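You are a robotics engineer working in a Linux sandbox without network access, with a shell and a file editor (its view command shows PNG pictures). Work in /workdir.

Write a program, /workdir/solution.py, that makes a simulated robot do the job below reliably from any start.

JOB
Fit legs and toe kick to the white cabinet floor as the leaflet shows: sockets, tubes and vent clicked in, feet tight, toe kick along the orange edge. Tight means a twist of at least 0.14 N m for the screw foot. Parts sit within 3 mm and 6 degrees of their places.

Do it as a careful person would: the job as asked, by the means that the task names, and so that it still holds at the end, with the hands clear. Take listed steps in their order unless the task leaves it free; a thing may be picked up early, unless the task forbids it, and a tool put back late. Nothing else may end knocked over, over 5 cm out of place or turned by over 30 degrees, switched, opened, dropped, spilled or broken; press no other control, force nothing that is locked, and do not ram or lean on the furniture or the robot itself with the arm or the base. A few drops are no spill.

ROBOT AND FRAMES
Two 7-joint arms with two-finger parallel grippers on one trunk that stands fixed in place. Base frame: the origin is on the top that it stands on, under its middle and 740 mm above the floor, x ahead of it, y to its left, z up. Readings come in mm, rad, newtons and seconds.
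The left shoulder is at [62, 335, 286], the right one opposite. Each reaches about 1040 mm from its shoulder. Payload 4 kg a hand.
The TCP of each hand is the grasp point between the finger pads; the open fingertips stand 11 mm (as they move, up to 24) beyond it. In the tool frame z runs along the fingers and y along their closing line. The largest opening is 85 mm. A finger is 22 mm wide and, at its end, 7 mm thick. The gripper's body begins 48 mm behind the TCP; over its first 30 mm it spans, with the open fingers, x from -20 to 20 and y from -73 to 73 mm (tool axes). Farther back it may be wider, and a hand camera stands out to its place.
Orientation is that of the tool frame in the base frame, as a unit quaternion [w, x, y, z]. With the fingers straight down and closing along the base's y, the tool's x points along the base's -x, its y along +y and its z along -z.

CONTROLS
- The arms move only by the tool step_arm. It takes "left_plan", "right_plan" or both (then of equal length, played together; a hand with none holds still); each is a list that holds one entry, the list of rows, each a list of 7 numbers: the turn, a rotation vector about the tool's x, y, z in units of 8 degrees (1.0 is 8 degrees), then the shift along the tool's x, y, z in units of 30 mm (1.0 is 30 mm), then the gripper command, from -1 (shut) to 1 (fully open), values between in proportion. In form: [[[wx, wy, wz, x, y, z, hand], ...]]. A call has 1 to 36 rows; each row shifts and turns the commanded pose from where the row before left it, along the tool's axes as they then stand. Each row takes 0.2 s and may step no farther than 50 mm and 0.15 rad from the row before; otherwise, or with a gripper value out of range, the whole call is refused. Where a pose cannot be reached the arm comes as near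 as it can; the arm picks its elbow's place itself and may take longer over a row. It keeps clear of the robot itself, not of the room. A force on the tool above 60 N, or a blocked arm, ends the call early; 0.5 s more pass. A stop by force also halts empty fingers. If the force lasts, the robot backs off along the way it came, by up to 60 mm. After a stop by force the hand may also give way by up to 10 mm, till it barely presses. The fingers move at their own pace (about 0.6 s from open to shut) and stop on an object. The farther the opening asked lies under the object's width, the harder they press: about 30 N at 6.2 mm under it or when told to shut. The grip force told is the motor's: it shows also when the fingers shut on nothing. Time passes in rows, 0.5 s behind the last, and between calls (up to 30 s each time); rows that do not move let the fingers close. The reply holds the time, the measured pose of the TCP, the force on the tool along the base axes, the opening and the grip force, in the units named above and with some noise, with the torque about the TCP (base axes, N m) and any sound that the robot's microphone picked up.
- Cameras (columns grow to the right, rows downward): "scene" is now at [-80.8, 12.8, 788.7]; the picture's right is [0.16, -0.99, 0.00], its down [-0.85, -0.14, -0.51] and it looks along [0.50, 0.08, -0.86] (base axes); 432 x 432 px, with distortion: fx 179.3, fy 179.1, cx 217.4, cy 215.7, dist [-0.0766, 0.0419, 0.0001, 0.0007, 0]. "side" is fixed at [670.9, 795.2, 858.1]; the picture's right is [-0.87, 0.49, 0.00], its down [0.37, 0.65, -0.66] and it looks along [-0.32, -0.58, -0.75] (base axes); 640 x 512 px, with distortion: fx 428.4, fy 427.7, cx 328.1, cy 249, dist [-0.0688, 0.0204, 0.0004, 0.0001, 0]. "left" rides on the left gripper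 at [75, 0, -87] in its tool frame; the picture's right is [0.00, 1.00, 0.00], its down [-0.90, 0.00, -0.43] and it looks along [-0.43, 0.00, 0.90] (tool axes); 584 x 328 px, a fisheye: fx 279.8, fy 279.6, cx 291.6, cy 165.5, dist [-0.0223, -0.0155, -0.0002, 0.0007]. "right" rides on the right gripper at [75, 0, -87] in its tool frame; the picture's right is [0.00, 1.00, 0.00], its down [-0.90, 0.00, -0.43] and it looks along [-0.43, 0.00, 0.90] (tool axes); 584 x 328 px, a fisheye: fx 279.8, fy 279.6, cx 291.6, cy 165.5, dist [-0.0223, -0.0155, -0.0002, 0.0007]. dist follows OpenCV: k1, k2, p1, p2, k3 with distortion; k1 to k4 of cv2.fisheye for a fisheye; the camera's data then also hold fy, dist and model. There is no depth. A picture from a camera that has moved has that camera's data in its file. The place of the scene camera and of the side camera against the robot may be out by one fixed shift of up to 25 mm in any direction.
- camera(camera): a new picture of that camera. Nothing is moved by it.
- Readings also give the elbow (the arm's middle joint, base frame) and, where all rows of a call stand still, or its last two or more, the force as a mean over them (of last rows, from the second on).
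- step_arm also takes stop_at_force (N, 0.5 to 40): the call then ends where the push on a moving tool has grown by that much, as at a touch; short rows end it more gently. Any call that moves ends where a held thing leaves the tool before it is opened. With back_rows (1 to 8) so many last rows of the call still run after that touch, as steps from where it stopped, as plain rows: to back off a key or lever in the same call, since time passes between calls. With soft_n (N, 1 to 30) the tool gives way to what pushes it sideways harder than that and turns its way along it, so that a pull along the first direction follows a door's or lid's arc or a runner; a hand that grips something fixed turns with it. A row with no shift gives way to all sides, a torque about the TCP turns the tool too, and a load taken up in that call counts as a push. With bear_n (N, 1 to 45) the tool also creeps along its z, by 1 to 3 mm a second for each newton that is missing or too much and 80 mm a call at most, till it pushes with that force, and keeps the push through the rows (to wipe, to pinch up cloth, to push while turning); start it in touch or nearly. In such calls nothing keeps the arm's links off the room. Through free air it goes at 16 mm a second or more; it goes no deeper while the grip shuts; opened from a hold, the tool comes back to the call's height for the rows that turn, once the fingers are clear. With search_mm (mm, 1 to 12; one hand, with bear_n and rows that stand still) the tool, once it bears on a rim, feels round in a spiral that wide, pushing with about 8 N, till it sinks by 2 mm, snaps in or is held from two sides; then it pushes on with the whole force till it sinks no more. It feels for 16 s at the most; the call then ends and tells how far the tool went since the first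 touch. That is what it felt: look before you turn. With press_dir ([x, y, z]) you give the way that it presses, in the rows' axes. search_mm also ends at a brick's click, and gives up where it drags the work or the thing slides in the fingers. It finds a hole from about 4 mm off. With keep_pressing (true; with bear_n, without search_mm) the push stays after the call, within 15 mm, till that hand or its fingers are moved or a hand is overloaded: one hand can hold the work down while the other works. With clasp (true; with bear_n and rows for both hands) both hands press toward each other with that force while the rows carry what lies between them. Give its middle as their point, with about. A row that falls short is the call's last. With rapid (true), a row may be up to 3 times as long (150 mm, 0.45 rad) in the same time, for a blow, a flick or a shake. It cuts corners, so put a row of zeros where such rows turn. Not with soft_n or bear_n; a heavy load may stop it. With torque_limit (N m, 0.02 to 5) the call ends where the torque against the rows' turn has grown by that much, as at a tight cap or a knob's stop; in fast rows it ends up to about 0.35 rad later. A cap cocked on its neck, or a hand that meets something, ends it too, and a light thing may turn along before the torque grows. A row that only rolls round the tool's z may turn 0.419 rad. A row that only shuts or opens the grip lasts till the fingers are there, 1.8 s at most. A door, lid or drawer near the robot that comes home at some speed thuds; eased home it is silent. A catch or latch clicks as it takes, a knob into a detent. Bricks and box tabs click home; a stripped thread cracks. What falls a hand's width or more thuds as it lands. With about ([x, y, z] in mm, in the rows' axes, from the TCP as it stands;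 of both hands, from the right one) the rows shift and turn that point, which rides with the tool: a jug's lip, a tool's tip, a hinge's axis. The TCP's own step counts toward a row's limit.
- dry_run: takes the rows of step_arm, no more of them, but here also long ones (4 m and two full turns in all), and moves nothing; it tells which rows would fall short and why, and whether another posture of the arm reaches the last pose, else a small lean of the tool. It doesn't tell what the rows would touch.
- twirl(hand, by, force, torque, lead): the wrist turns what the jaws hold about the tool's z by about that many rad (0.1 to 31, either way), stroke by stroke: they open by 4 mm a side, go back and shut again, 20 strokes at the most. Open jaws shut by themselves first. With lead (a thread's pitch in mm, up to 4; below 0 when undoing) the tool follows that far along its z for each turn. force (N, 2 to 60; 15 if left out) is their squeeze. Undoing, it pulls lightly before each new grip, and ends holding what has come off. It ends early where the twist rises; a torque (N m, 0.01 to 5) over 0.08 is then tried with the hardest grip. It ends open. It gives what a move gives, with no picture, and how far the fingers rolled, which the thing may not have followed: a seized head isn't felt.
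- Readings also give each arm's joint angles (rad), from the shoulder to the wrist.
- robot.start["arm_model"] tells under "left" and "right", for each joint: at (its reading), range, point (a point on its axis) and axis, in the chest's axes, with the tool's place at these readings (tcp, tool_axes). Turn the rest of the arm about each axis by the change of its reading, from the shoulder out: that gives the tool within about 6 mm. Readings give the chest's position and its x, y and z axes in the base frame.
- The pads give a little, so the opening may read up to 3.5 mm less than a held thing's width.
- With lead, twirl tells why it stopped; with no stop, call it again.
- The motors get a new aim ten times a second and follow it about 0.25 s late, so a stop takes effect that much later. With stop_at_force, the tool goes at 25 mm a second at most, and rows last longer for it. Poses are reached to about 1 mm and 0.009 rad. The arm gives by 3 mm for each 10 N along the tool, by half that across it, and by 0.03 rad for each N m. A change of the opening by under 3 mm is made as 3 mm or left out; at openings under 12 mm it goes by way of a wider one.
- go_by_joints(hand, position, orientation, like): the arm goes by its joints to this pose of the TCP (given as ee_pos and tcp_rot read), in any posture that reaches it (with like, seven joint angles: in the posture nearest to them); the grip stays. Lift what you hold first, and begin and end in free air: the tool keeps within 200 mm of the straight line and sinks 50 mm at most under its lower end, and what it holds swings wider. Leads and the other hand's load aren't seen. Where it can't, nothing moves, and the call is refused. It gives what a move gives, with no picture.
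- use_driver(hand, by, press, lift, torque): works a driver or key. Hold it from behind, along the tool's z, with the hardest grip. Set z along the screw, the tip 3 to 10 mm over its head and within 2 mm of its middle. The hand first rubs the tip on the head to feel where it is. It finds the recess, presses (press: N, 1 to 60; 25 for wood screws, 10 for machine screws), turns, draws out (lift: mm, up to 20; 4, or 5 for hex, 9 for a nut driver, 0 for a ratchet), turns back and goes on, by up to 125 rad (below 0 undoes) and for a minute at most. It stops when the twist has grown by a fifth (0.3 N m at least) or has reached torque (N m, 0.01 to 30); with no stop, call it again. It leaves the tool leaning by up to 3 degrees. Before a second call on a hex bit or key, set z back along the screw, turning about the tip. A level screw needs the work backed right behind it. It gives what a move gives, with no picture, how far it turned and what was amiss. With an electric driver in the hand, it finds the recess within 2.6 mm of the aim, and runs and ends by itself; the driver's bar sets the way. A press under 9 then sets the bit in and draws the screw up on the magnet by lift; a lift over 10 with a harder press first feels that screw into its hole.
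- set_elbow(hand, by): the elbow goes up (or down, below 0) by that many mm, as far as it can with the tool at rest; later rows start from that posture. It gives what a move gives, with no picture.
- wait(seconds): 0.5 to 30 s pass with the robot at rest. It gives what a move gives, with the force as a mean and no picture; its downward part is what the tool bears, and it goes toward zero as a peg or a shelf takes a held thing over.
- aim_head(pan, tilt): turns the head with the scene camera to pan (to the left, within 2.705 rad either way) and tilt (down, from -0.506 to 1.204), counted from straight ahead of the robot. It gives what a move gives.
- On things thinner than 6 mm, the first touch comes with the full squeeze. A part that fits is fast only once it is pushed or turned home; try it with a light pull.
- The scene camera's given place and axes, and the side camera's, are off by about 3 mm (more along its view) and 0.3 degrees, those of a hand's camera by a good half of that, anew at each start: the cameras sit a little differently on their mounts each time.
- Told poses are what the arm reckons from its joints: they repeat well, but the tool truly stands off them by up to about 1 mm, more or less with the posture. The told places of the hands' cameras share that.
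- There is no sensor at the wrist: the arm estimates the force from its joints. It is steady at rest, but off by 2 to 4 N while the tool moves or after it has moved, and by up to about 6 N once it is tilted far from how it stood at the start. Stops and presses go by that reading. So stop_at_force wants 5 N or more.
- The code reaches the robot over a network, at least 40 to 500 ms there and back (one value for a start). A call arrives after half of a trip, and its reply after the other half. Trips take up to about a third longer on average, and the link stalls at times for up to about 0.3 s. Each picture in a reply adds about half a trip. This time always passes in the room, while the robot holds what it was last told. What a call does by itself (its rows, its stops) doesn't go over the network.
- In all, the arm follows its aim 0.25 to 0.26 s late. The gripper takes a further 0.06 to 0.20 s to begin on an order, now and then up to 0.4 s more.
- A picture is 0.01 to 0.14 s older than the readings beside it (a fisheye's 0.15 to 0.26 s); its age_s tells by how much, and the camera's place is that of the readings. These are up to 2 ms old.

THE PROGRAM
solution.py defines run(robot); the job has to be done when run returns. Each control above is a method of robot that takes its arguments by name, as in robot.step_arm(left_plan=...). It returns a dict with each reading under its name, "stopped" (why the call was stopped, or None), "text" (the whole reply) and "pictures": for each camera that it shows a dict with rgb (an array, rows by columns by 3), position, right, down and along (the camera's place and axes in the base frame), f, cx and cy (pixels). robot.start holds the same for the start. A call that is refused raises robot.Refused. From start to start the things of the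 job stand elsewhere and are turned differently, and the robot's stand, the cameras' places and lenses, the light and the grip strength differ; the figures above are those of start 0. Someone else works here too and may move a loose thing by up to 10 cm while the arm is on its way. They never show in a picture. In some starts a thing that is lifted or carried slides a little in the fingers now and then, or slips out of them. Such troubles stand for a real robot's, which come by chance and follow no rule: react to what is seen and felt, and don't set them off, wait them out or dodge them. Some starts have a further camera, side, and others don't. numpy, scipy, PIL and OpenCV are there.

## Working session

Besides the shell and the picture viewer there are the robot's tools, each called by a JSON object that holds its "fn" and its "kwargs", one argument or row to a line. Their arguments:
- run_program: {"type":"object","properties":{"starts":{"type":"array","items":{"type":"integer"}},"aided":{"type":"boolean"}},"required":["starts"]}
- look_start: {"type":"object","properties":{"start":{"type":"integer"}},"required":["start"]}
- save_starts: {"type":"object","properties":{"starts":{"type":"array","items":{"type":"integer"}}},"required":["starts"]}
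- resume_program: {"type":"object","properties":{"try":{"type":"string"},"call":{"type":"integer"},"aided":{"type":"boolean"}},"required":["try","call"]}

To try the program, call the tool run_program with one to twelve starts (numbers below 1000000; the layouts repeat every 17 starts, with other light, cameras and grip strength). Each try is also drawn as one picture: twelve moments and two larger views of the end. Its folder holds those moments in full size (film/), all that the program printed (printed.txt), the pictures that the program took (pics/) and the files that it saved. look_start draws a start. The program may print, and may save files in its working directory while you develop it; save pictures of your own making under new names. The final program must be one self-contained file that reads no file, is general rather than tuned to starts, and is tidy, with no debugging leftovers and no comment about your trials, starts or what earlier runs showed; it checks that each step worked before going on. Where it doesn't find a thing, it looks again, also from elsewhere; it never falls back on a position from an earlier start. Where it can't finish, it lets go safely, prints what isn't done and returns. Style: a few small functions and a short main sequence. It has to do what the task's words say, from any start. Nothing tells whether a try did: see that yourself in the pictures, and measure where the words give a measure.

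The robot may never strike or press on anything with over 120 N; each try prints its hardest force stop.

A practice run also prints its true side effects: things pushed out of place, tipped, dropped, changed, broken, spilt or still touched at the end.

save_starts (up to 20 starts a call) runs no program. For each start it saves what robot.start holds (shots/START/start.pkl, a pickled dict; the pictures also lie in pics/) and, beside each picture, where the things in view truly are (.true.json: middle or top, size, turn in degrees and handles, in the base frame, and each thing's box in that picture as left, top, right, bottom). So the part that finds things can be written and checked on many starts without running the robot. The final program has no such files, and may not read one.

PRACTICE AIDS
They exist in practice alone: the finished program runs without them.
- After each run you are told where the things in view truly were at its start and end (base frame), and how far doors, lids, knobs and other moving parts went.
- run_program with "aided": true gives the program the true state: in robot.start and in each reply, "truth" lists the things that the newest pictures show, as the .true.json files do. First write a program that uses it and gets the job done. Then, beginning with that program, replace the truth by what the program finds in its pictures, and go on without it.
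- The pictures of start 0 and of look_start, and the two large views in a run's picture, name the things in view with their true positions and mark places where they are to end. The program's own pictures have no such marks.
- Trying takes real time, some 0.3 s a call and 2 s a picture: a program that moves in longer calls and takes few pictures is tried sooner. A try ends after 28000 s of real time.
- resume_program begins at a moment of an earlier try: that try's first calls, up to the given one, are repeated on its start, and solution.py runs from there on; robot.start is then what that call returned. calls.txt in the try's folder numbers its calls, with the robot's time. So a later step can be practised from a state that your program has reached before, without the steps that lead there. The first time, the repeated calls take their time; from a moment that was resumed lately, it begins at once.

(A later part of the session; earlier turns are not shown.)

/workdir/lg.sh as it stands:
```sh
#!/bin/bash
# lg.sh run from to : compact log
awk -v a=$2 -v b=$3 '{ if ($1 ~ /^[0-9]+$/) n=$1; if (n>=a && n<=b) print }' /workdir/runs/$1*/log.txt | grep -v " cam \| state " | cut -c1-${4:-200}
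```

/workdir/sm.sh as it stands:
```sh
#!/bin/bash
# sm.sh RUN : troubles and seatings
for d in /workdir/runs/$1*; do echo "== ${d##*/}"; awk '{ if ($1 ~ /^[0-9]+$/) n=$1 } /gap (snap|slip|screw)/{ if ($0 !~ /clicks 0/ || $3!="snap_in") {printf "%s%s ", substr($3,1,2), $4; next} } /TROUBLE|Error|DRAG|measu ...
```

{"fn": "run_program", "kwargs": {
  "starts": [45,48,42,40,44,47],
  "aided": true
}}

```text
start 45: the program ran to its end; ended at 1257 s after 529 calls; force stops 0; side effects: none; picture: runs/023_start45/film.png
truly, at the start (base frame, mm): cabinet floor middle [324.0, 120.0, 9.0], turned -90.0 degrees; toe kick clip middle [427.0, 355.0, 14.0], turned -93.0 degrees; toe kick clip middle [546.0, 509.0, 14.0], turned -36.0 degrees; toe kick board middle [515.0, -170.0, 50.0], turned -90.0 degrees; leg socket middle [126.0, 490.0, 19.0], turned 73.0 degrees; leg tube middle [296.0, -254.0, 15.0], turned -26.0 degrees; screw foot middle [80.0, -186.0, 22.0], turned 5.0 degrees; leg socket middle [227.0, 382.0, 19.0], turned -144.0 degrees; leg tube middle [438.0, -308.0, 15.0], turned 36.0 degrees; screw foot middle [685.0, -108.0, 22.0], turned 8.0 degrees; leg socket middle [136.0, 206.0, 19.0], turned 148.0 degrees; leg tube middle [157.0, -359.0, 15.0], turned -97.0 degrees; screw foot middle [591.0, -162.0, 22.0], turned 128.0 degrees; leg socket middle [336.0, 406.0, 19.0], turned -17.0 degrees; leg tube middle [128.0, -48.0, 15.0], turned -91.0 degrees; screw foot middle [346.0, -355.0, 22.0], turned 146.0 degrees
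truly, at the end (base frame, mm): cabinet floor middle [323.0, 120.0, 9.0], turned -90.0 degrees; toe kick clip middle [254.0, 246.0, 32.0], turned -90.0 degrees; toe kick clip middle [254.0, -5.0, 32.0], turned -90.0 degrees; toe kick board middle [515.0, -167.0, 50.0], turned -90.0 degrees; leg socket middle [383.0, -4.0, 26.0], turned 90.0 degrees; leg tube middle [396.0, 319.0, 27.0], turned -90.0 degrees; screw foot middle [80.0, -186.0, 22.0], turned 5.0 degrees; leg socket middle [383.0, 246.0, 26.0], turned -180.0 degrees; leg tube middle [265.0, 245.0, 62.0], turned -105.0 degrees; screw foot middle [685.0, -108.0, 22.0], turned 8.0 degrees; leg socket middle [265.0, 245.0, 26.0], turned 90.0 degrees; leg tube middle [383.0, 246.0, 62.0], turned -104.0 degrees; screw foot middle [591.0, -162.0, 22.0], turned 128.0 degrees; leg socket middle [265.0, -5.0, 26.0], turned 0.0 degrees; leg tube middle [383.0, -4.0, 62.0], turned 78.0 degrees; screw foot middle [346.0, -355.0, 22.0], turned 146.0 degrees

start 48: the program ran to its end; ended at 1655 s after 526 calls; force stops 0; side effects: none; picture: runs/023_start48/film.png
truly, at the start (base frame, mm): cabinet floor middle [324.0, 120.0, 9.0], turned -90.0 degrees; toe kick clip middle [428.0, 369.0, 14.0], turned 2.0 degrees; toe kick clip middle [376.0, 532.0, 14.0], turned 43.0 degrees; toe kick board middle [515.0, -170.0, 50.0], turned -90.0 degrees; leg socket middle [157.0, 122.0, 19.0], turned -73.0 degrees; leg tube middle [160.0, -248.0, 15.0], turned 144.0 degrees; screw foot middle [288.0, -202.0, 22.0], turned -96.0 degrees; leg socket middle [283.0, 373.0, 19.0], turned 106.0 degrees; leg tube middle [170.0, -64.0, 15.0], turned 61.0 degrees; screw foot middle [356.0, -279.0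, 22.0], turned 21.0 degrees; leg socket middle [165.0, 350.0, 19.0], turned -17.0 degrees; leg tube middle [101.0, -164.0, 15.0], turned 11.0 degrees; screw foot middle [433.0, -147.0, 22.0], turned -90.0 degrees; leg socket middle [58.0, 165.0, 19.0], turned -95.0 degrees; leg tube middle [342.0, -390.0, 15.0], turned 102.0 degrees; screw foot middle [574.0, -166.0, 22.0], turned -134.0 degrees
truly, at the end (base frame, mm): cabinet floor middle [323.0, 122.0, 9.0], turned -91.0 degrees; toe kick clip middle [250.0, -3.0, 32.0], turned -91.0 degrees; toe kick clip middle [255.0, 249.0, 32.0], turned -91.0 degrees; toe kick board middle [224.0, 124.0, 66.0], turned 89.0 degrees; leg socket middle [262.0, -2.0, 26.0], turned -91.0 degrees; leg tube middle [262.0, -2.0, 62.0], turned 45.0 degrees; screw foot middle [380.0, -4.0, 93.0], turned -92.0 degrees; leg socket middle [385.0, 246.0, 26.0], turned 89.0 degrees; leg tube middle [386.0, 246.0, 62.0], turned -75.0 degrees; screw foot middle [262.0, -2.0, 93.0], turned 82.0 degrees; leg socket middle [380.0, -4.0, 26.0], turned -91.0 degrees; leg tube middle [380.0, -4.0, 62.0], turned -121.0 degrees; screw foot middle [386.0, 247.0, 93.0], turned -27.0 degrees; leg socket middle [267.0, 248.0, 26.0], turned -91.0 degrees; leg tube middle [267.0, 248.0, 62.0], turned 45.0 degrees; screw foot middle [268.0, 248.0, 93.0], turned -22.0 degrees

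start 42: the program ran to its end; ended at 1581 s after 503 calls; force stops 0; side effects: cabvent is still touched; picture: runs/023_start42/film.png
truly, at the start (base frame, mm): cabinet floor middle [322.0, -75.0, 9.0], turned -90.0 degrees; toe kick clip middle [85.0, 134.0, 14.0], turned -170.0 degrees; toe kick clip middle [531.0, 296.0, 14.0], turned 7.0 degrees; toe kick board middle [515.0, -370.0, 50.0], turned -90.0 degrees; leg socket middle [390.0, 178.0, 19.0], turned 167.0 degrees; leg tube middle [78.0, -439.0, 15.0], turned -126.0 degrees; screw foot middle [367.0, -347.0, 22.0], turned -90.0 degrees; leg socket middle [290.0, 174.0, 19.0], turned 102.0 degrees; leg tube middle [169.0, -489.0, 15.0], turned -89.0 degrees; screw foot middle [386.0, -557.0, 22.0], turned 19.0 degrees; leg socket middle [159.0, -104.0, 19.0], turned 98.0 degrees; leg tube middle [148.0, -316.0, 15.0], turned 113.0 degrees; screw foot middle [274.0, -512.0, 22.0], turned -95.0 degrees; leg socket middle [332.0, 305.0, 19.0], turned -49.0 degrees; leg tube middle [261.0, -385.0, 15.0], turned 63.0 degrees; screw foot middle [571.0, -250.0, 22.0], turned -37.0 degrees
truly, at the end (base frame, mm): cabinet floor middle [328.0, -71.0, 9.0], turned -89.0 degrees; toe kick clip middle [262.0, -198.0, 32.0], turned -89.0 degrees; toe kick clip middle [256.0, 52.0, 32.0], turned -89.0 degrees; toe kick board middle [230.0, -73.0, 66.0], turned -89.0 degrees; leg socket middle [273.0, -197.0, 26.0], turned -179.0 degrees; leg tube middle [273.0, -197.0, 62.0], turned -28.0 degrees; screw foot middle [390.0, -194.0, 93.0], turned -86.0 degrees; leg socket middle [384.0, 56.0, 26.0], turned 91.0 degrees; leg tube middle [384.0, 56.0, 62.0], turned -43.0 degrees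; screw foot middle [384.0, 56.0, 93.0], turned -177.0 degrees; leg socket middle [267.0, 53.0, 26.0], turned 91.0 degrees; leg tube middle [267.0, 53.0, 62.0], turned -164.0 degrees; screw foot middle [267.0, 53.0, 93.0], turned -69.0 degrees; leg socket middle [391.0, -194.0, 26.0], turned -179.0 degrees; leg tube middle [390.0, -194.0, 62.0], turned 107.0 degrees; screw foot middle [272.0, -197.0, 93.0], turned -50.0 degrees

start 40: the program ran to its end; ended at 1873 s after 678 calls; force stops 0; side effects: none; picture: runs/023_start40/film.png
truly, at the start (base frame, mm): cabinet floor middle [324.0, 20.0, 9.0], turned -90.0 degrees; toe kick clip middle [457.0, 307.0, 14.0], turned -90.0 degrees; toe kick clip middle [441.0, 491.0, 14.0], turned 177.0 degrees; toe kick board middle [476.0, -267.0, 44.0], turned -89.0 degrees; leg socket middle [246.0, 355.0, 19.0], turned -169.0 degrees; leg tube middle [135.0, -80.0, 15.0], turned -179.0 degrees; screw foot middle [304.0, -323.0, 22.0], turned 50.0 degrees; leg socket middle [174.0, 442.0, 19.0], turned -110.0 degrees; leg tube middle [427.0, -492.0, 15.0], turned 160.0 degrees; screw foot middle [569.0, -224.0, 22.0], turned -63.0 degrees; leg socket middle [277.0, 270.0, 19.0], turned 94.0 degrees; leg tube middle [127.0, -228.0, 15.0], turned -168.0 degrees; screw foot middle [672.0, -209.0, 22.0], turned -70.0 degrees; leg socket middle [323.0, 364.0, 19.0], turned -86.0 degrees; leg tube middle [58.0, -408.0, 15.0], turned 6.0 degrees; screw foot middle [376.0, -406.0, 22.0], turned -15.0 degrees
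truly, at the end (base frame, mm): cabinet floor middle [322.0, 22.0, 9.0], turned -91.0 degrees; toe kick clip middle [255.0, 150.0, 32.0], turned -91.0 degrees; toe kick clip middle [250.0, -100.0, 32.0], turned -92.0 degrees; toe kick board middle [476.0, -267.0, 44.0], turned -89.0 degrees; leg socket middle [379.0, -104.0, 26.0], turned 179.0 degrees; leg tube middle [378.0, -104.0, 62.0], turned -166.0 degrees; screw foot middle [378.0, -104.0, 93.0], turned 36.0 degrees; leg socket middle [261.0, -102.0, 26.0], turned -91.0 degrees; leg tube middle [384.0, 146.0, 62.0], turned -106.0 degrees; screw foot middle [262.0, -102.0, 93.0], turned -47.0 degrees; leg socket middle [266.0, 148.0, 26.0], turned 89.0 degrees; leg tube middle [266.0, 148.0, 62.0], turned 177.0 degrees; screw foot middle [384.0, 146.0, 93.0], turned -11.0 degrees; leg socket middle [384.0, 146.0, 26.0], turned -91.0 degrees; leg tube middle [261.0, -102.0, 62.0], turned 58.0 degrees; screw foot middle [265.0, 148.0, 93.0], turned 0.0 degrees

start 44: the program ran to its end; ended at 2261 s after 846 calls; force stops 0; side effects: none; picture: runs/023_start44/film.png
truly, at the start (base frame, mm): cabinet floor middle [315.0, 148.0, 9.0], turned -88.0 degrees; toe kick clip middle [412.0, 441.0, 14.0], turned 21.0 degrees; toe kick clip middle [590.0, 514.0, 14.0], turned -124.0 degrees; toe kick board middle [478.0, -193.0, 44.0], turned -87.0 degrees; leg socket middle [152.0, 394.0, 19.0], turned -86.0 degrees; leg tube middle [319.0, -302.0, 15.0], turned 158.0 degrees; screw foot middle [280.0, -420.0, 22.0], turned -10.0 degrees; leg socket middle [97.0, 212.0, 19.0], turned -139.0 degrees; leg tube middle [159.0, -222.0, 15.0], turned 120.0 degrees; screw foot middle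 [179.0, -124.0, 22.0], turned 61.0 degrees; leg socket middle [281.0, 385.0, 19.0], turned 24.0 degrees; leg tube middle [593.0, -182.0, 15.0], turned -60.0 degrees; screw foot middle [402.0, -288.0, 22.0], turned -162.0 degrees; leg socket middle [225.0, 467.0, 19.0], turned 104.0 degrees; leg tube middle [269.0, -146.0, 15.0], turned -131.0 degrees; screw foot middle [566.0, -97.0, 22.0], turned -83.0 degrees
truly, at the end (base frame, mm): cabinet floor middle [313.0, 148.0, 9.0], turned -89.0 degrees; toe kick clip middle [246.0, 21.0, 32.0], turned -89.0 degrees; toe kick clip middle [241.0, 272.0, 32.0], turned -89.0 degrees; toe kick board middle [478.0, -193.0, 44.0], turned -87.0 degrees; leg socket middle [253.0, 272.0, 26.0], turned -89.0 degrees; leg tube middle [370.0, 275.0, 62.0], turned 30.0 degrees; screw foot middle [253.0, 272.0, 93.0], turned 173.0 degrees; leg socket middle [257.0, 23.0, 26.0], turned -179.0 degrees; leg tube middle [253.0, 272.0, 62.0], turned 46.0 degrees; screw foot middle [256.0, 23.0, 93.0], turned 81.0 degrees; leg socket middle [370.0, 274.0, 26.0], turned 1.0 degrees; leg tube middle [375.0, 25.0, 62.0], turned 151.0 degrees; screw foot middle [370.0, 275.0, 93.0], turned -24.0 degrees; leg socket middle [375.0, 24.0, 26.0], turned 91.0 degrees; leg tube middle [257.0, 23.0, 62.0], turned -89.0 degrees; screw foot middle [374.0, 25.0, 93.0], turned -79.0 degrees

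start 47: the program ran to its end; ended at 1348 s after 537 calls; force stops 0; side effects: none; picture: runs/023_start47/film.png
truly, at the start (base frame, mm): cabinet floor middle [274.0, 170.0, 9.0], turned -90.0 degrees; toe kick clip middle [414.0, 416.0, 14.0], turned -97.0 degrees; toe kick clip middle [470.0, 553.0, 14.0], turned -88.0 degrees; toe kick board middle [465.0, -120.0, 50.0], turned -90.0 degrees; leg socket middle [118.0, 437.0, 19.0], turned 156.0 degrees; leg tube middle [435.0, 142.0, 15.0], turned -9.0 degrees; screw foot middle [80.0, 208.0, 22.0], turned -82.0 degrees; leg socket middle [145.0, 550.0, 19.0], turned 48.0 degrees; leg tube middle [120.0, 23.0, 15.0], turned -71.0 degrees; screw foot middle [250.0, -292.0, 22.0], turned -114.0 degrees; leg socket middle [224.0, 519.0, 19.0], turned 89.0 degrees; leg tube middle [208.0, -72.0, 15.0], turned 29.0 degrees; screw foot middle [416.0, -305.0, 22.0], turned 3.0 degrees; leg socket middle [295.0, 399.0, 19.0], turned -61.0 degrees; leg tube middle [-3.0, -128.0, 15.0], turned -166.0 degrees; screw foot middle [383.0, -163.0, 22.0], turned -90.0 degrees
truly, at the end (base frame, mm): cabinet floor middle [301.0, 163.0, 9.0], turned -83.0 degrees; toe kick clip middle [246.0, 30.0, 32.0], turned -82.0 degrees; toe kick clip middle [218.0, 277.0, 32.0], turned -82.0 degrees; toe kick board middle [467.0, -120.0, 50.0], turned -90.0 degrees; leg socket middle [258.0, 31.0, 26.0], turned 97.0 degrees; leg tube middle [228.0, 280.0, 62.0], turned -83.0 degrees; screw foot middle [80.0, 208.0, 22.0], turned -82.0 degrees; leg socket middle [384.0, 53.0, 42.0], turned 0.0 degrees; leg tube middle [258.0, 31.0, 62.0], turned -98.0 degrees; screw foot middle [280.0, -39.0, 32.0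], turned -124.0 degrees; leg socket middle [346.0, 294.0, 26.0], turned 97.0 degrees; leg tube middle [421.0, 53.0, 35.0], turned -82.0 degrees; screw foot middle [416.0, -305.0, 22.0], turned 3.0 degrees; leg socket middle [228.0, 280.0, 26.0], turned 97.0 degrees; leg tube middle [346.0, 294.0, 62.0], turned -98.0 degrees; screw foot middle [383.0, -163.0, 22.0], turned -90.0 degrees
```

```bash
cd /workdir; ./sm.sh 023
```

```text
== 023_start40
sn(0.2,0.6,-0.4) sn(0.6,-0.1,-0.2) sn(0.1,-0.1,0.2) sn(-0.3,0.1,-0.1) sl(-0.4,-0.0,-0.0) sl(0.2,0.6,0.1) sn(0.9,-0.8,-0.9) sn(0.4,-0.8,-0.2) sn(0.2,-0.5,-0.2) sn(1.1,-1.2,-1.5) sc(1.2,-1.9,2.6) sc(-1.4,-1.0,2.1) sc(-2.2,2.2,2.9) sc(-0.1,-1.0,2.8) 
676: PRINT Not finished: no toe kick is to be found. Not fitted: toe kick x1, vent x1.

== 023_start42
[srch 72] sn(-1.7,-0.6,-0.4) [srch 97] sn(-0.4,-1.0,-0.6) sn(0.3,-0.1,-0.3) [srch 138] sn(1.0,0.2,0.6) 
152: the fingers did not get hold of the clip
sl(0.4,-0.9,0.4) sl(0.1,-0.2,0.0) sn(0.3,0.0,-0.1) sn(-0.0,0.3,0.4) sn(0.6,-0.0,-0.4) sn(0.4,0.0,-0.9) 
339: the arm stopped on its way: stopped (right hand): the held thing left the tool; the commanded pose is now the measured one
339: PRINT Trying again: the arm stopped on its way: stopped (right hand): the held thing left the tool; the commanded pose is now the measured one.
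sc(-1.6,0.5,3.0) sc(-1.0,2.1,2.5) sc(-0.4,-0.6,3.1) sc(-0.7,0.9,2.7) sl(-0.5,1.0,1.3) 
486: measure_board gap measured (-98.3,2.0,21.7)  clip(-68.2,-125.8,32.0) y0 t0  clip(-69.8,124.2,32.0) y0 t0 board(-98.0,1.7,66.0) y0 t0 [6s]
497: measure_board gap measured (-98.3,0.4,21.7)  clip(-68.2,-125.8,32.0) y0 t0  clip(-69.8,124.2,32.0) y0 t0 board(-98.0,-0.3,66.0) y0 t0 [7s]
497: choose 8.0 right vent(473.9,1.2,9.5) yaw-0.8 up0.00 fit=DRAG[-10. 110.] w0 toolz(-0.34,-0.00,-0.94) hold(-32,0,27) [5s]
503:Error ^^^^^^^^^^^^^^^^^^^^^^^^^^^^^^^^^^^^^^^^^^^

== 023_start44
sn(-0.0,-0.2,-0.3) sn(0.1,0.2,-0.3) sn(-0.4,0.4,-0.3) sn(0.2,0.4,0.1) sl(0.1,0.2,0.1) sl(-0.1,0.5,0.2) sn(0.3,0.5,-2.2) sn(0.3,0.5,-1.3) sn(0.9,-1.1,-1.0) sn(0.9,1.8,-1.3) sc(-2.1,2.9,2.0) sc(2.2,2.5,3.1) sc(-1.3,-0.2,3.1) sc(1.0,-0.6,2.3) 
844: PRINT Not finished: no toe kick is to be found. Not fitted: toe kick x1, vent x1.

== 023_start45
[srch 71] 
73: the socket did not click
sn(-0.2,0.3,0.1) sn(0.6,-0.4,-0.1) 
138: the arm stopped on its way: stopped (right hand): the held thing left the tool; the commanded pose is now the measured one
138: PRINT Trying again: the arm stopped on its way: stopped (right hand): the held thing left the tool; the commanded pose is now the measured one.
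sn(0.5,-0.1,-0.2) sn(-0.1,-0.4,0.2) sl(0.3,-0.7,-0.0) sl(-0.2,-0.5,0.3) sn(-1.2,-1.6,-0.9) 
277: the tube has slipped out
sn(0.1,1.1,-0.5) sn(0.7,2.4,1.5) 
527: PRINT Not finished: no tube is to be found. Not fitted: toe kick x1, tube x1, foot x4, vent x1.

== 023_start47
63: the socket has slipped out
sn(0.3,0.1,-0.3) [srch 107] sn(-0.1,0.3,0.6) [srch 146] sn(-5.9,-1.0,0.3) 
188: the fingers did not get hold of the socket
[srch 305] sn(-0.8,0.1,0.8) sl(-0.2,-0.3,0.0) sl(-0.0,0.6,-0.4) sn(-0.1,-1.1,0.4) sn(0.8,1.6,-0.4) sn(0.1,1.7,-0.6) 
459: the arm stopped on its way: stopped (right hand): the arm was blocked (hand on something outside); the commanded pose is now the measured one
459: PRINT Trying again: the arm stopped on its way: stopped (right hand): the arm was blocked (hand on something outside); the commanded pose is now the measured one.
sn(-0.2,0.3,-0.7) 
535: PRINT Not finished: a foot does not get tight. Not fitted: toe kick x1, foot x4, vent x1.

== 023_start48
sn(0.7,0.0,-0.6) sn(-0.0,-0.0,-0.0) sn(0.1,-0.1,0.3) sn(-0.0,0.4,-0.4) sl(0.6,-0.5,-0.2) sl(0.4,-0.8,0.2) sn(-0.1,-0.5,-0.3) sn(0.8,-0.8,0.0) sn(-0.0,-0.3,0.4) sn(0.3,-0.5,-0.1) sc(-1.7,0.7,2.4) sc(1.7,0.4,2.3) sc(1.3,2.0,3.1) sc(-0.2,0.2,2.3) sl(0.4,0.8,4.3) 
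392: measure_board gap measured (-98.3,1.7,21.7)  clip(-68.8,-125.2,32.0) y0 t0  clip(-70.2,124.8,32.0) y0 t0 board(-98.1,2.3,66.0) y0 t0 [11s]
406: measure_board gap measured (-99.0,-0.3,21.7)  clip(-69.8,-125.2,32.0) y0 t0  clip(-70.2,124.8,32.0) y0 t0 board(-99.0,0.3,66.0) y0 t0 [62s]
406: choose 8.7 left vent(468.7,221.8,9.5) yaw9.0 up0.00 fit=DRAG[10. 50.] w0 toolz(0.00,0.00,-1.00) hold(-33,0,19) [7s]
ev-0.7 ev0.8 ev1.4 ev2.5 [srch 465] 
471: the vent did not click
475: measure_board gap measured (-99.0,4.7,21.7)  clip(-69.8,-125.2,32.0) y0 t0  clip(-69.2,126.8,32.0) y0 t0 board(-98.1,5.3,66.0) y0 t0 [11s]
ev1.2 ev1.5 ev1.7 sn(1.2,2.8,-2.7) 
513: measure_board gap measured (-99.1,5.9,21.7)  clip(-69.8,-125.2,32.0) y0 t0  clip(-69.2,126.8,32.0) y-1 t0 board(-98.1,6.3,66.0) y0 t0 [9s]
524: measure_board gap measured (-99.4,0.1,21.7)  clip(-70.8,-126.3,32.0) y0 t0  clip(-70.2,125.8,32.0) y0 t0 board(-99.0,0.3,66.0) y0 t0 [7s]
524: PRINT All parts are fitted.
```

```bash
cd /workdir; tail -22 runs/023_start42/log.txt | cut -c1-220; grep -h "find toe\|take_stock" runs/023_start4[04]/log.txt | cut -c1-400
```

```text
  . state 497
  . choose 8.0 right vent(473.9,1.2,9.5) yaw-0.8 up0.00 fit=DRAG[-10. 110.] w0 toolz(-0.34,-0.00,-0.94) hold(-32,0,27) [5s]
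498 1558 step r (237.8,-73.4,226.0) F(2,1,-2) w10.4  
499 1573 go_b r (482.1,1.2,111.5) F(0,1,3) w10.4  
501 cam right
  . fit_resting 0.93 d(-1.2,1.3,0.0) vent(472.7,2.6,9.5) yaw-0.5 up0.00 
502 1581 step r (481.1,3.6,41.9) F(2,1,2) w10.4 stop=6 stopp:row 26 (right): F
503 step_arm REFUSED the rows must be a list of 1 to 36 entries ()
Error ^^^^^^^^^^^^^^^^^^^^^^^^^^^^^^^^^^^^^^^^^^^
  File "solution.py", line 424, in rows
    return self.call("step_arm", **{hand + "_plan": [plan]}, **options)
           ~~~~~~~~~^^^^^^^^^^^^^^^^^^^^^^^^^^^^^^^^^^^^^^^^^^^^^^^^^^^
  File "solution.py", line 1693, in _c
    try: r=getattr(s.controls,control)(**a)
           ~~~~~~~~~~~~~~~~~~~~~~~~~~~^^^^^
           ~~~~~~~~~~~~^^
Refused: the rows must be a list of 1 to 36 entries

  . find toe kick 0.78(477,-265,10) 0.49(476,-233,10) 0.37(476,-294,10) 0.27(214,383,10) 
  . take_stock tube(55,-410,16); tube(135,-79,16); vent(478,156,10); sock(175,442,19); sock(275,272,19); tube(128,-227,16); sock(243,358,19); sock(325,363,19); tube(427,-491,16); clip(442,491,14); foot(570,-222,22); clip(459,305,14); foot(374,-407,22); foot(674,-206,22); foot(302,-324,22); toe (477,-265,44) [22s]
  . find toe kick 0.55(482,-266,10) 0.53(480,-300,10) 0.48(485,-235,10) 0.47(484,-335,10) 0.37(479,-403,10) 0.36(478,-430,10) 
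  . find toe kick 0.99(475,-266,10) 0.43(466,-297,10) 0.40(460,-232,10) 0.35(467,-334,10) 
  . take_stock vent(479,157,9); toe (476,-266,43) [12s]
  . find toe kick 0.59(482,-266,10) 0.53(480,-296,10) 0.50(484,-234,10) 0.50(479,-359,10) 0.44(484,-329,10) 0.40(479,-396,10) 
  . find toe kick 0.98(476,-266,10) 0.68(475,-248,10) 0.53(471,-282,10) 0.43(471,-319,10) 
  . take_stock vent(479,156,10) [11s]
  . find toe kick 0.96(476,-266,10) 0.63(470,-223,10) 0.56(469,-188,10) 0.37(467,-320,10) 
  . take_stock vent(479,156,10) [12s]
  . find toe kick 1.02(475,-266,10) 0.66(475,-237,10) 0.44(467,-297,10) 0.37(468,-333,10) 
  . take_stock vent(479,156,10) [12s]
  . find toe kick 1.00(476,-266,10) 0.66(475,-246,10) 0.54(472,-281,10) 0.43(471,-324,10) 
  . take_stock vent(479,157,10) [11s]
  . find toe kick 0.98(480,-191,10) 0.64(479,-174,10) 0.53(489,-236,10) 0.51(489,-256,10) 
  . take_stock tube(596,-181,16); tube(271,-145,16); vent(483,174,10); sock(226,466,19); sock(152,392,19); tube(163,-220,16); sock(96,211,19); foot(182,-123,22); sock(281,384,19); clip(592,513,14); clip(413,440,14); foot(277,-422,22); foot(405,-287,22); tube(322,-301,16); foot(569,-96,22); toe (481,-192,43) [13s]
  . find toe kick 0.80(485,-194,10) 0.70(485,-218,10) 0.65(485,-246,10) 0.58(477,-161,10) 0.58(487,-339,10) 0.56(487,-137,10) 
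  . find toe kick 1.18(478,-193,10) 0.59(471,-145,10) 0.49(472,-219,10) 0.39(465,-123,10) 
  . take_stock vent(483,174,10); toe (478,-193,44) [11s]
  . find toe kick 0.85(477,-193,10) 0.70(485,-219,10) 0.65(485,-249,10) 0.65(485,-295,10) 0.62(476,-164,10) 0.57(486,-338,10) 
  . find toe kick 1.18(478,-193,10) 0.82(479,-217,10) 0.81(476,-173,10) 0.57(470,-131,10) 
  . take_stock vent(482,174,10); toe (480,-217,43) [11s]
  . find toe kick 0.87(478,-193,10) 0.71(485,-221,10) 0.63(475,-156,10) 0.62(486,-298,10) 0.60(487,-132,10) 0.57(487,-326,10) 
  . find toe kick 1.16(478,-194,10) 0.83(475,-170,10) 0.82(480,-221,10) 0.52(470,-133,10) 
  . take_stock vent(482,174,10); toe (475,-170,48) [12s]
  . find toe kick 0.90(478,-193,10) 0.67(476,-160,10) 0.65(485,-226,10) 0.61(485,-265,10) 0.53(486,-313,10) 0.52(487,-349,10) 
  . find toe kick 1.12(478,-193,10) 0.83(478,-205,10) 0.81(476,-172,10) 0.50(469,-136,10) 
  . take_stock vent(483,174,10); toe (479,-206,45) [12s]
  . find toe kick 0.83(477,-193,10) 0.72(485,-227,10) 0.65(474,-135,10) 0.65(485,-263,10) 0.63(488,-152,10) 0.48(483,-327,10) 
  . find toe kick 1.17(478,-193,10) 0.83(479,-213,10) 0.80(477,-172,10) 0.59(470,-132,10) 
  . take_stock vent(482,174,10); toe (478,-194,43) [11s]
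  . find toe kick 0.84(477,-193,10) 0.68(484,-219,10) 0.68(485,-248,10) 0.62(476,-164,10) 0.58(486,-340,10) 0.56(483,-313,10) 
  . find toe kick 1.17(478,-194,10) 0.83(475,-169,10) 0.82(480,-220,10) 0.67(473,-139,10) 
  . take_stock vent(482,174,10) [12s]
  . find toe kick 1.12(478,-193,10) 0.81(478,-209,10) 0.76(476,-167,10) 0.51(470,-137,10) 
  . take_stock vent(483,174,10) [11s]
  . find toe kick 1.18(478,-193,10) 0.81(476,-173,10) 0.80(479,-218,10) 0.59(470,-130,10) 
  . take_stock vent(482,174,10) [12s]
  . find toe kick 1.17(478,-193,10) 0.84(475,-172,10) 0.83(480,-221,10) 0.66(473,-142,10) 
  . take_stock vent(482,174,10) [12s]
```

```bash
cd /workdir; ./lg.sh 023_start47 128 200 190
```

```text
128 290 go_b r (604.6,-241.3,338.9) F(1,3,-2) w51.9  
129 294 go_b r (179.7,-603.9,390.2) F(1,0,0) w52.3 dq(0.2,-0.0,0.2,0.0,0.0,-0.0,-0.0)  
130 295 go_b r (180.3,-603.7,339.9) F(-1,0,-0) w52.3 dq(0.2,-0.0,0.2,0.0,0.0,-0.0,-0.0)  
131 296 step l (179.4,603.7,340.3) F(1,1,-1) w52.6  
132 301 go_b l (122.7,443.4,115.8) F(2,2,-0) w52.6  
  . fit_resting 0.66 d(0.5,1.9,-0.0) socket(118.9,437.8,18.5) yaw0.0 up1.00 T(0.9,0.8,-0.5) y156.0 t0 
135 306 step l (123.8,445.4,44.3) F(2,1,1) w52.6 stop=12 
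136 307 step l (123.8,446.0,45.7) F(2,2,3) w42.5  
137 310 step l (124.4,446.2,115.8) F(1,1,-2) w42.5  
  . fit_held 0.40 d(-1.1,0.3,0.4)(-0.0,-0.1,-0.0) socket(119.3,436.5,88.6) yaw0.3 up1.00 T(0.3,0.5,-0.4) y156.0 t0 
  . fit_held 0.44 d(-0.7,0.2,-0.2)(-0.0,-2.5,-0.0) socket(119.0,436.1,89.4) yaw0.2 up1.00 T(0.0,0.1,0.4) y156.0 t0 
  . fit_held 0.45 d(-0.5,0.0,0.5)(0.4,-0.0,0.7) socket(118.9,436.0,88.4) yaw-22.6 up1.00 T(-0.1,-0.0,-0.6) y156.0 t0 
  . peg_turn -22.8 
  . destination socket(216.4,44.8,25.5) yaw-90.1 up1.00 final=True q(0.8,0.6,0.0,1.8,-0.3,1.2,-0.4) 
140 317 go_b l (227.2,44.0,122.3) F(3,0,-1) w42.5  
  . fit_held 0.60 d(1.2,-0.5,-0.7)(-0.2,-0.0,-0.4) socket(218.2,45.6,95.4) yaw-89.6 up1.00 T(2.2,-0.4,0.4) y89.0 t1 
  . peg_turn 0.4 
  . fit_resting 0.94 d(0.8,0.1,-0.0) cabinet floor(276.3,169.9,9.0) yaw-0.5 up1.00 T(2.3,-0.1,0.0) y-90.0 t0 
  . fit_resting 0.94 d(0.8,0.1,-0.0) cabinet floor(276.3,169.9,9.0) yaw-0.5 up1.00 T(2.3,-0.1,0.0) y-90.0 t0 
  . hover socket(216.7,45.4,95.4) yaw-89.8 up1.00 T(0.7,-0.6,0.4) y89.0 t1
143 322 step l (226.5,44.2,66.1) F(1,2,-0) w42.5 stop=9 
144 324 step l (227.0,44.0,63.1) F(1,2,0) w42.5 stop=9 stopp:row 5 (left): F
145 326 step l (226.8,43.7,62.5) F(1,3,14) w42.5 bear=12 
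146 342 step l (221.7,43.5,57.3) F(4,5,8) w42.5 bear=12 sear=3 the l:[-5.2, -0.3, -5.2]
147 345 step l (221.0,43.4,52.8) F(3,6,24) w42.5 bear=22 heard:snap
  . gap snap_in (-5.9,-1.0,0.3) clicks 1
148 346 step l (221.0,43.4,52.8) F(2,1,0) w51.9  
149 348 step l (219.6,43.8,114.4) F(2,2,-1) w52.3  
  . gap after socket(216.2,45.4,25.5) yaw-0.5 up1.00 T(7.2,0.4,-0.5) y87.0 t0
  . choose 8.5 left socket(193.3,375.9,18.5) yaw180.0 up-1.00 T(-0.7,-2.1,-0.5) y-73.0 t180 fit=False w49 toolz(0.00,-0.87,-0.50) hold(0,10,9) 
152 353 step l (219.6,43.5,114.3) F(2,2,-1) w59.3  
153 361 go_b l (192.9,386.3,207.3) F(-1,0,-2) w59.3  
154 362 go_b l (193.3,386.5,97.2) F(-1,1,0) w59.3  
  . fit_resting 0.39 d(1.9,1.7,0.0) socket(195.3,377.6,18.5) yaw180.0 up-1.00 T(1.3,-0.4,-0.5) y-73.0 t180 
157 367 go_b l (205.1,307.1,226.5) F(2,-0,-0) w59.3  
160 371 go_b l (208.1,436.0,226.7) F(3,1,0) w59.3  
  . find socket 1.05(193,377,10) 1.04(193,377,6) 1.03(193,377,-10) 0.81(192,374,-2) 0.76(328,290,10) 0.62(322,290,6) 0.61(323,291,-2) 
  . choose 0.9 right socket(193.9,377.0,18.5) yaw0.0 up1.00 T(-0.1,-1.0,-0.5) y-73.0 t180 fit=True w42 toolz(-0.22,0.13,-0.97) hold(3,-2,45) 
163 379 go_b l (179.0,603.6,339.6) F(-0,1,0) w59.3 dq(0.2,-0.0,0.2,0.0,0.0,-0.0,-0.0)  
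164 380 step r (180.3,-603.7,340.0) F(-1,0,-0) w51.9  
165 382 go_b r (180.1,-603.0,449.7) F(-1,0,-2) w51.9  
166 387 go_b r (598.9,-245.9,362.7) F(-1,-1,1) w51.9  
167 392 go_b r (197.6,374.9,164.8) F(1,-1,0) w52.3  
168 393 go_b r (197.3,375.4,114.9) F(-0,1,1) w51.9  
  . fit_resting 0.21 d(0.2,-0.5,0.0) socket(194.1,376.5,18.5) yaw0.0 up1.00 T(0.1,-1.5,-0.5) y-73.0 t180 
171 405 go_b r (207.9,312.0,226.2) F(1,-1,-2) w51.9  
174 409 go_b r (201.3,424.2,225.9) F(-0,0,-1) w51.9  
  . find socket 1.07(193,377,6) 1.04(193,376,10) 1.01(193,377,-10) 0.79(192,374,-2) 0.77(318,295,10) 0.64(315,294,6) 0.63(320,295,-2) 
  . choose 2.9 left socket(193.9,377.5,24.4) yaw89.9 up0.60 T(-0.1,-0.5,5.4) y-73.0 t180 fit=True w42 toolz(-0.00,-0.62,-0.79) hold(-4,0,45) 
177 417 go_b r (605.9,-239.6,339.5) F(0,1,0) w51.9  
178 420 go_b r (179.4,-604.2,390.0) F(0,-0,1) w52.3 dq(0.2,-0.0,0.2,0.0,0.0,0.0,-0.0)  
179 422 go_b r (180.4,-604.0,339.7) F(0,1,1) w51.9 dq(0.2,-0.0,0.2,0.0,0.0,0.0,-0.0)  
180 423 step l (179.3,603.3,339.4) F(-0,1,0) w52.3  
181 426 go_b l (193.8,396.5,113.1) F(0,2,0) w52.3  
  . fit_resting 0.37 d(1.0,-0.3,0.0) socket(195.3,377.1,24.4) yaw88.1 up0.60 T(1.3,-0.9,5.4) y-73.0 t180 
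184 431 step l (196.5,396.0,50.7) F(-0,2,1) w52.3 stop=12 stopp:row 15 (left): F
185 432 step l (196.5,396.2,50.7) F(-0,2,1) w52.3  
186 434 step l (196.8,395.5,120.4) F(-0,2,-0) w52.3  
  . gap after socket(216.2,45.4,25.5) yaw-0.5 up1.00 T(7.2,0.4,-0.5) y87.0 t0
  !! TROUBLE the fingers did not get hold of the socket
  . gap PRINT Trying again: the fingers did not get hold of the socket.
  . choose 2.5 left socket(195.3,377.1,24.4) yaw88.1 up0.60 fit=True w42 toolz(-0.26,-0.42,-0.87) hold(-8,-5,46) 
189 436 step l (196.9,395.8,120.5) F(-0,2,-0) w52.3  
190 451 go_b l (226.9,402.2,161.1) F(0,2,-1) w52.3  
191 452 go_b l (227.3,401.8,111.1) F(1,2,2) w51.9  
  . fit_resting 0.08 d(0.2,-0.2,0.0) socket(195.4,377.0,24.4) yaw88.5 up0.60 
194 457 go_b l (206.4,326.7,225.6) F(2,1,-1) w51.9  
197 463 go_b l (181.5,441.5,225.6) F(-3,-1,0) w52.3  
  . find socket 1.27(245,402,10) 1.18(245,402,-10) 1.15(335,293,10) 1.09(245,402,6) 1.05(331,296,6) 0.94(244,401,-2) 0.90(336,292,-10) 
  . choose 1.0 right socket(245.8,403.0,18.5) yaw0.0 up1.00 T(1.8,-0.0,-0.5) y-73.0 t180 fit=True w42 toolz(-0.13,0.22,-0.97) hold(2,-3,45) 
200 469 go_b l (179.4,603.4,340.1) F(0,0,-0) w52.3 dq(-0.2,0.0,-0.2,-0.0,-0.0,0.0,0.0)  
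```

```bash
cd /workdir; ./lg.sh 023_start47 200 320 170 | grep -v "go_b\|fit_held" | head -90
```

```text
201 470 step r (180.4,-604.1,340.0) F(1,1,1) w51.9  
  . fit_resting 0.23 d(-1.4,-0.6,-0.0) socket(244.4,402.4,18.5) yaw0.0 up1.00 T(0.4,-0.6,-0.5) y-73.0 t180 
  . find socket 1.21(243,402,10) 1.21(244,402,-10) 1.10(244,402,6) 0.91(244,403,-2) 0.85(338,290,10) 0.84(334,289,6) 0.77(334,289,-10) [5s]
  . choose 9.1 left socket(244.0,402.6,18.5) yaw180.0 up-1.00 T(0.0,-0.4,-0.5) y-73.0 t180 fit=False w49 toolz(-0.61,-0.61,-0.50) hold(-7,7,9) [4s]
217 514 step l (179.1,603.2,340.0) F(0,0,-0) w59.3  
  . fit_resting 0.43 d(0.9,-0.1,0.0) socket(245.0,402.5,18.5) yaw180.0 up-1.00 T(1.0,-0.5,-0.5) y-73.0 t180 
  . find socket 1.19(244,402,10) 1.19(244,402,-10) 1.19(244,402,6) 1.13(336,289,10) 1.02(334,292,6) 0.98(247,402,-2) 0.93(335,289,-10) 
  . choose 2.2 left socket(244.2,402.2,24.4) yaw110.1 up0.60 T(0.2,-0.8,5.4) y-73.0 t180 fit=True w42 toolz(0.02,-0.42,-0.91) hold(-9,-2,46) 
227 542 step l (258.7,462.2,226.2) F(2,1,-1) w52.3  
  . fit_resting 0.35 d(1.8,0.8,-0.0) socket(246.1,403.1,24.4) yaw109.8 up0.60 T(2.1,0.1,5.4) y-73.0 t180 
  . find socket 1.19(245,402,10) 1.17(245,402,-10) 1.07(337,294,10) 1.06(245,403,6) 0.96(336,299,6) 0.93(244,402,-2) 0.81(335,302,-2) 
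  . choose 0.9 right socket(245.5,402.6,18.5) yaw0.0 up1.00 T(1.5,-0.4,-0.5) y-73.0 t180 fit=True w42 toolz(-0.13,0.22,-0.97) hold(2,-3,45) 
238 574 step r (179.6,-603.5,340.5) F(2,2,-0) w51.9  
  . fit_resting 0.26 d(-1.3,-0.3,-0.0) socket(244.3,402.3,18.5) yaw0.0 up1.00 T(0.3,-0.7,-0.5) y-73.0 t180 
244 590 step r (245.8,399.4,45.1) F(0,1,0) w51.9 stop=12 
245 591 step r (246.3,400.8,51.3) F(1,0,4) w34.7  
246 593 step r (246.2,400.7,51.3) F(0,0,-1) w51.9  
247 595 step r (245.6,399.4,115.4) F(1,0,-1) w51.9  
  . gap after socket(216.2,45.4,25.5) yaw-0.5 up1.00
  !! TROUBLE the fingers did not get hold of the socket
  . gap PRINT Trying again: the fingers did not get hold of the socket.
  . choose 0.6 right socket(244.3,402.3,18.5) yaw0.0 up1.00 fit=True w42 toolz(0.00,0.26,-0.97) hold(0,-4,45) 
250 598 step r (245.5,399.4,115.2) F(1,0,-1) w51.9  
  . fit_resting 0.20 d(-0.6,4.7,0.0) socket(243.7,407.0,18.5) yaw0.0 up1.00 
  . find socket 1.23(243,408,10) 1.19(243,408,-10) 1.11(243,408,6) 0.94(337,289,10) 0.91(244,409,-2) 0.82(334,290,6) 0.77(334,289,-10) 
  . choose 9.1 left socket(243.4,408.4,18.5) yaw180.0 up-1.00 fit=False w49 toolz(-0.61,-0.61,-0.50) hold(-7,7,9) 
264 632 step l (178.9,603.8,339.9) F(1,-0,-0) w59.3  
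  . fit_resting 0.40 d(1.1,-0.4,0.0) socket(244.5,408.0,18.5) yaw180.0 up-1.00 
268 652 step l (251.6,414.4,28.0) F(2,2,-0) w59.3 stop=12 
269 653 step l (251.7,414.4,27.8) F(2,2,0) w49.5  
270 656 step l (251.8,414.9,97.0) F(3,0,-2) w49.5  
  . destination socket(584.0,-84.0,24.6) yaw11.7 up-0.21 final=False q(0.5,0.9,0.0,1.1,-0.4,1.0,-1.9) 
277 670 step l (584.7,-77.3,50.9) F(0,0,0) w49.5 stop=8 
278 672 step l (585.2,-78.2,37.1) F(0,1,3) w49.5 stop=6 
279 673 step l (585.0,-77.1,34.9) F(0,2,0) w59.7  
280 675 step l (584.9,-78.0,105.3) F(1,1,0) w59.7  
  . gap after socket(216.2,45.4,25.5) yaw-0.5 up1.00 T(7.2,0.4,-0.5) y87.0 t0
  . choose 2.5 right socket(584.0,-84.0,24.6) yaw11.7 up-0.21 T(2.0,1.0,-0.4) y175.0 t102 fit=True w42 toolz(-0.00,0.84,-0.54) hold(-10,10,45) 
286 686 step r (180.2,-604.5,340.3) F(1,1,-1) w51.9  
  . fit_resting 0.59 d(-1.6,-1.7,-0.0) socket(582.7,-85.7,24.6) yaw12.7 up-0.21 T(0.7,-0.7,-0.4) y175.0 t102 
290 698 step r (583.2,-112.9,33.3) F(3,0,0) w51.9 stop=12 
291 700 step r (583.2,-113.0,33.4) F(2,-0,0) w42.1  
292 703 step r (582.3,-113.5,103.9) F(2,1,-3) w42.1  
  . peg_turn -16.1 
  . destination socket(218.4,295.4,25.5) yaw179.5 up1.00 final=True q(1.0,1.0,0.0,1.1,-0.8,1.3,-1.1) 
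  . peg_turn -0.0 
  . fit_resting 1.00 d(-3.0,-3.0,0.0) cabinet floor(273.3,166.9,9.0) yaw-2.8 up1.00 T(0.3,-0.1,0.0) y-93.0 t0 
  . fit_resting 0.99 d(-3.2,-3.1,0.0) cabinet floor(273.1,166.8,9.0) yaw-3.0 up1.00 T(0.1,-0.2,0.0) y-93.0 t0 
  . destination socket(220.5,294.6,25.5) yaw177.2 up1.00 final=True q(1.0,1.0,0.0,1.1,-0.9,1.2,-1.1) 
  . peg_turn 0.4 
  . fit_resting 1.00 d(-0.0,-0.2,0.0) cabinet floor(273.3,166.7,9.0) yaw-3.0 up1.00 T(0.3,-0.3,0.0) y-93.0 t0 
  . fit_resting 1.00 d(-0.0,-0.2,0.0) cabinet floor(273.3,166.7,9.0) yaw-3.0 up1.00 T(0.3,-0.3,0.0) y-93.0 t0 
  . hover socket(221.0,295.0,95.0) yaw177.4 up1.00 T(-1.0,-0.0,1.0) y85.0 t2
302 726 step r (234.1,287.2,65.7) F(1,0,0) w42.1 stop=9 
303 728 step r (233.3,286.8,63.0) F(1,-1,0) w42.1 stop=9 stopp:row 6 (right): F
304 730 step r (233.2,286.5,62.2) F(1,-4,11) w42.1 bear=12 
305 736 step r (233.0,285.6,57.2) F(1,-0,2) w41.7 bear=12 sear=3 stopp:row 8 (right): it sank and bears again, or is held from two sides the r:[-0.2, -0.9, -5.0]
306 738 step r (233.0,286.5,52.4) F(-1,-5,20) w41.7 bear=22 heard:snap
  . gap snap_in (-0.8,0.1,0.8) clicks 1
307 740 step r (233.0,286.4,52.4) F(1,-0,1) w52.3  
308 742 step r (231.2,284.2,109.3) F(0,1,-1) w52.3  
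  . gap after socket(220.9,294.6,25.5) yaw-3.0 up1.00 T(-0.1,-0.4,-0.5) y87.0 t1
  . choose 0.7 left clip(413.9,414.6,14.0) yaw172.6 up1.00 T(-0.1,-1.4,0.0) y-97.0 t0 fit=True w58 toolz(-0.00,0.00,-1.00) hold(0,0,19) 
313 752 step l (179.2,603.7,339.9) F(0,0,0) w68.2  
  . fit_resting 0.88 d(0.6,1.6,0.0) clip(414.5,416.2,14.0) yaw172.6 up1.00 T(0.5,0.2,0.0) y-97.0 t0 
317 760 step l (424.2,414.7,19.1) F(1,1,1) w68.2 stop=12 
318 762 step l (424.3,414.8,20.2) F(-0,0,4) w58.9  
319 765 step l (425.3,415.0,89.4) F(0,-0,0) w58.9  
```

```bash
cd /workdir; ./lg.sh 023_start40 432 500 170 | grep -v "go_b\|find [stfcv][ouoleb]" | grep -A14 "choose.*toe" | head -50;  ./lg.sh 023_start44 432 700 170 | grep -v "go_b\|find [stfcv][ouoleb]" | grep -A2 "choose.*toe" | head -30
```

```text
  . choose 0.3 right toe kick(477.5,-265.5,43.5) yaw-179.0 up1.00 T(1.5,1.5,-0.5) y-89.0 t0 fit=True w12 toolz(-0.00,0.00,-1.00) hold(0,0,55) 
454 1400 step r (264.6,148.0,192.9) F(-1,-2,-0) w22.1  
  . fit_resting 0.32 d(0.6,-0.7,0.0) toe kick(478.1,-266.1,43.5) yaw-178.1 up1.00 T(2.1,0.9,-0.5) y-89.0 t0 
  . choose 0.4 right toe kick(478.0,-193.2,44.0) yaw3.5 up1.00 T(0.0,-0.2,-0.0) y-87.0 t0 fit=True w12 toolz(-0.00,0.00,-1.00) hold(0,0,55) 
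466 1399 step r (35.7,-115.4,356.0) F(2,2,-1) w21.6  
  . fit_resting 0.40 d(0.3,0.3,0.0) toe kick(478.3,-192.9,44.0) yaw3.7 up1.00 T(0.3,0.1,-0.0) y-87.0 t0 
--
  . choose 0.4 right toe kick(479.9,-217.4,43.1) yaw3.6 up1.00 T(1.9,-24.4,-0.9) y-87.0 t0 fit=True w12 toolz(-0.00,0.00,-1.00) hold(-0,0,55) 
518 1512 step r (105.4,-230.4,355.6) F(2,3,-1) w21.6  
  . fit_resting 0.25 d(4.5,2.0,0.0) toe kick(484.4,-215.4,43.1) yaw0.1 up1.00 T(6.4,-22.4,-0.9) y-87.0 t0 
--
  . choose 0.1 right toe kick(475.4,-170.1,47.6) yaw3.5 up1.00 T(-2.6,22.9,3.6) y-87.0 t0 fit=True w12 toolz(0.00,-0.00,-1.00) hold(0,0,53) 
569 1626 step r (75.4,-169.6,356.1) F(2,2,-2) w21.6  
  . fit_resting 0.35 d(1.2,-1.7,0.0) toe kick(476.6,-171.8,47.6) yaw3.5 up1.00 T(-1.4,21.2,3.6) y-87.0 t0 
--
  . choose 0.4 right toe kick(478.7,-205.9,44.5) yaw3.5 up1.00 T(0.7,-12.9,0.5) y-87.0 t0 fit=True w12 toolz(-0.00,0.00,-1.00) hold(0,0,55) 
622 1743 step r (36.5,-115.2,355.9) F(3,2,-1) w21.6  
  . fit_resting 0.18 d(4.9,2.4,0.0) toe kick(483.6,-203.4,44.5) yaw-0.0 up1.00 T(5.6,-10.4,0.5) y-87.0 t0 
--
  . choose 0.4 right toe kick(478.3,-193.6,43.4) yaw3.6 up1.00 T(0.3,-0.6,-0.6) y-87.0 t0 fit=True w12 toolz(-0.00,0.00,-1.00) hold(-0,0,55) 
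673 1855 step r (105.2,-229.9,356.1) F(4,2,-2) w21.6  
  . fit_resting 0.39 d(-0.3,0.9,0.0) toe kick(478.0,-192.7,43.4) yaw3.7 up1.00 T(-0.0,0.3,-0.6) y-87.0 t0 
```

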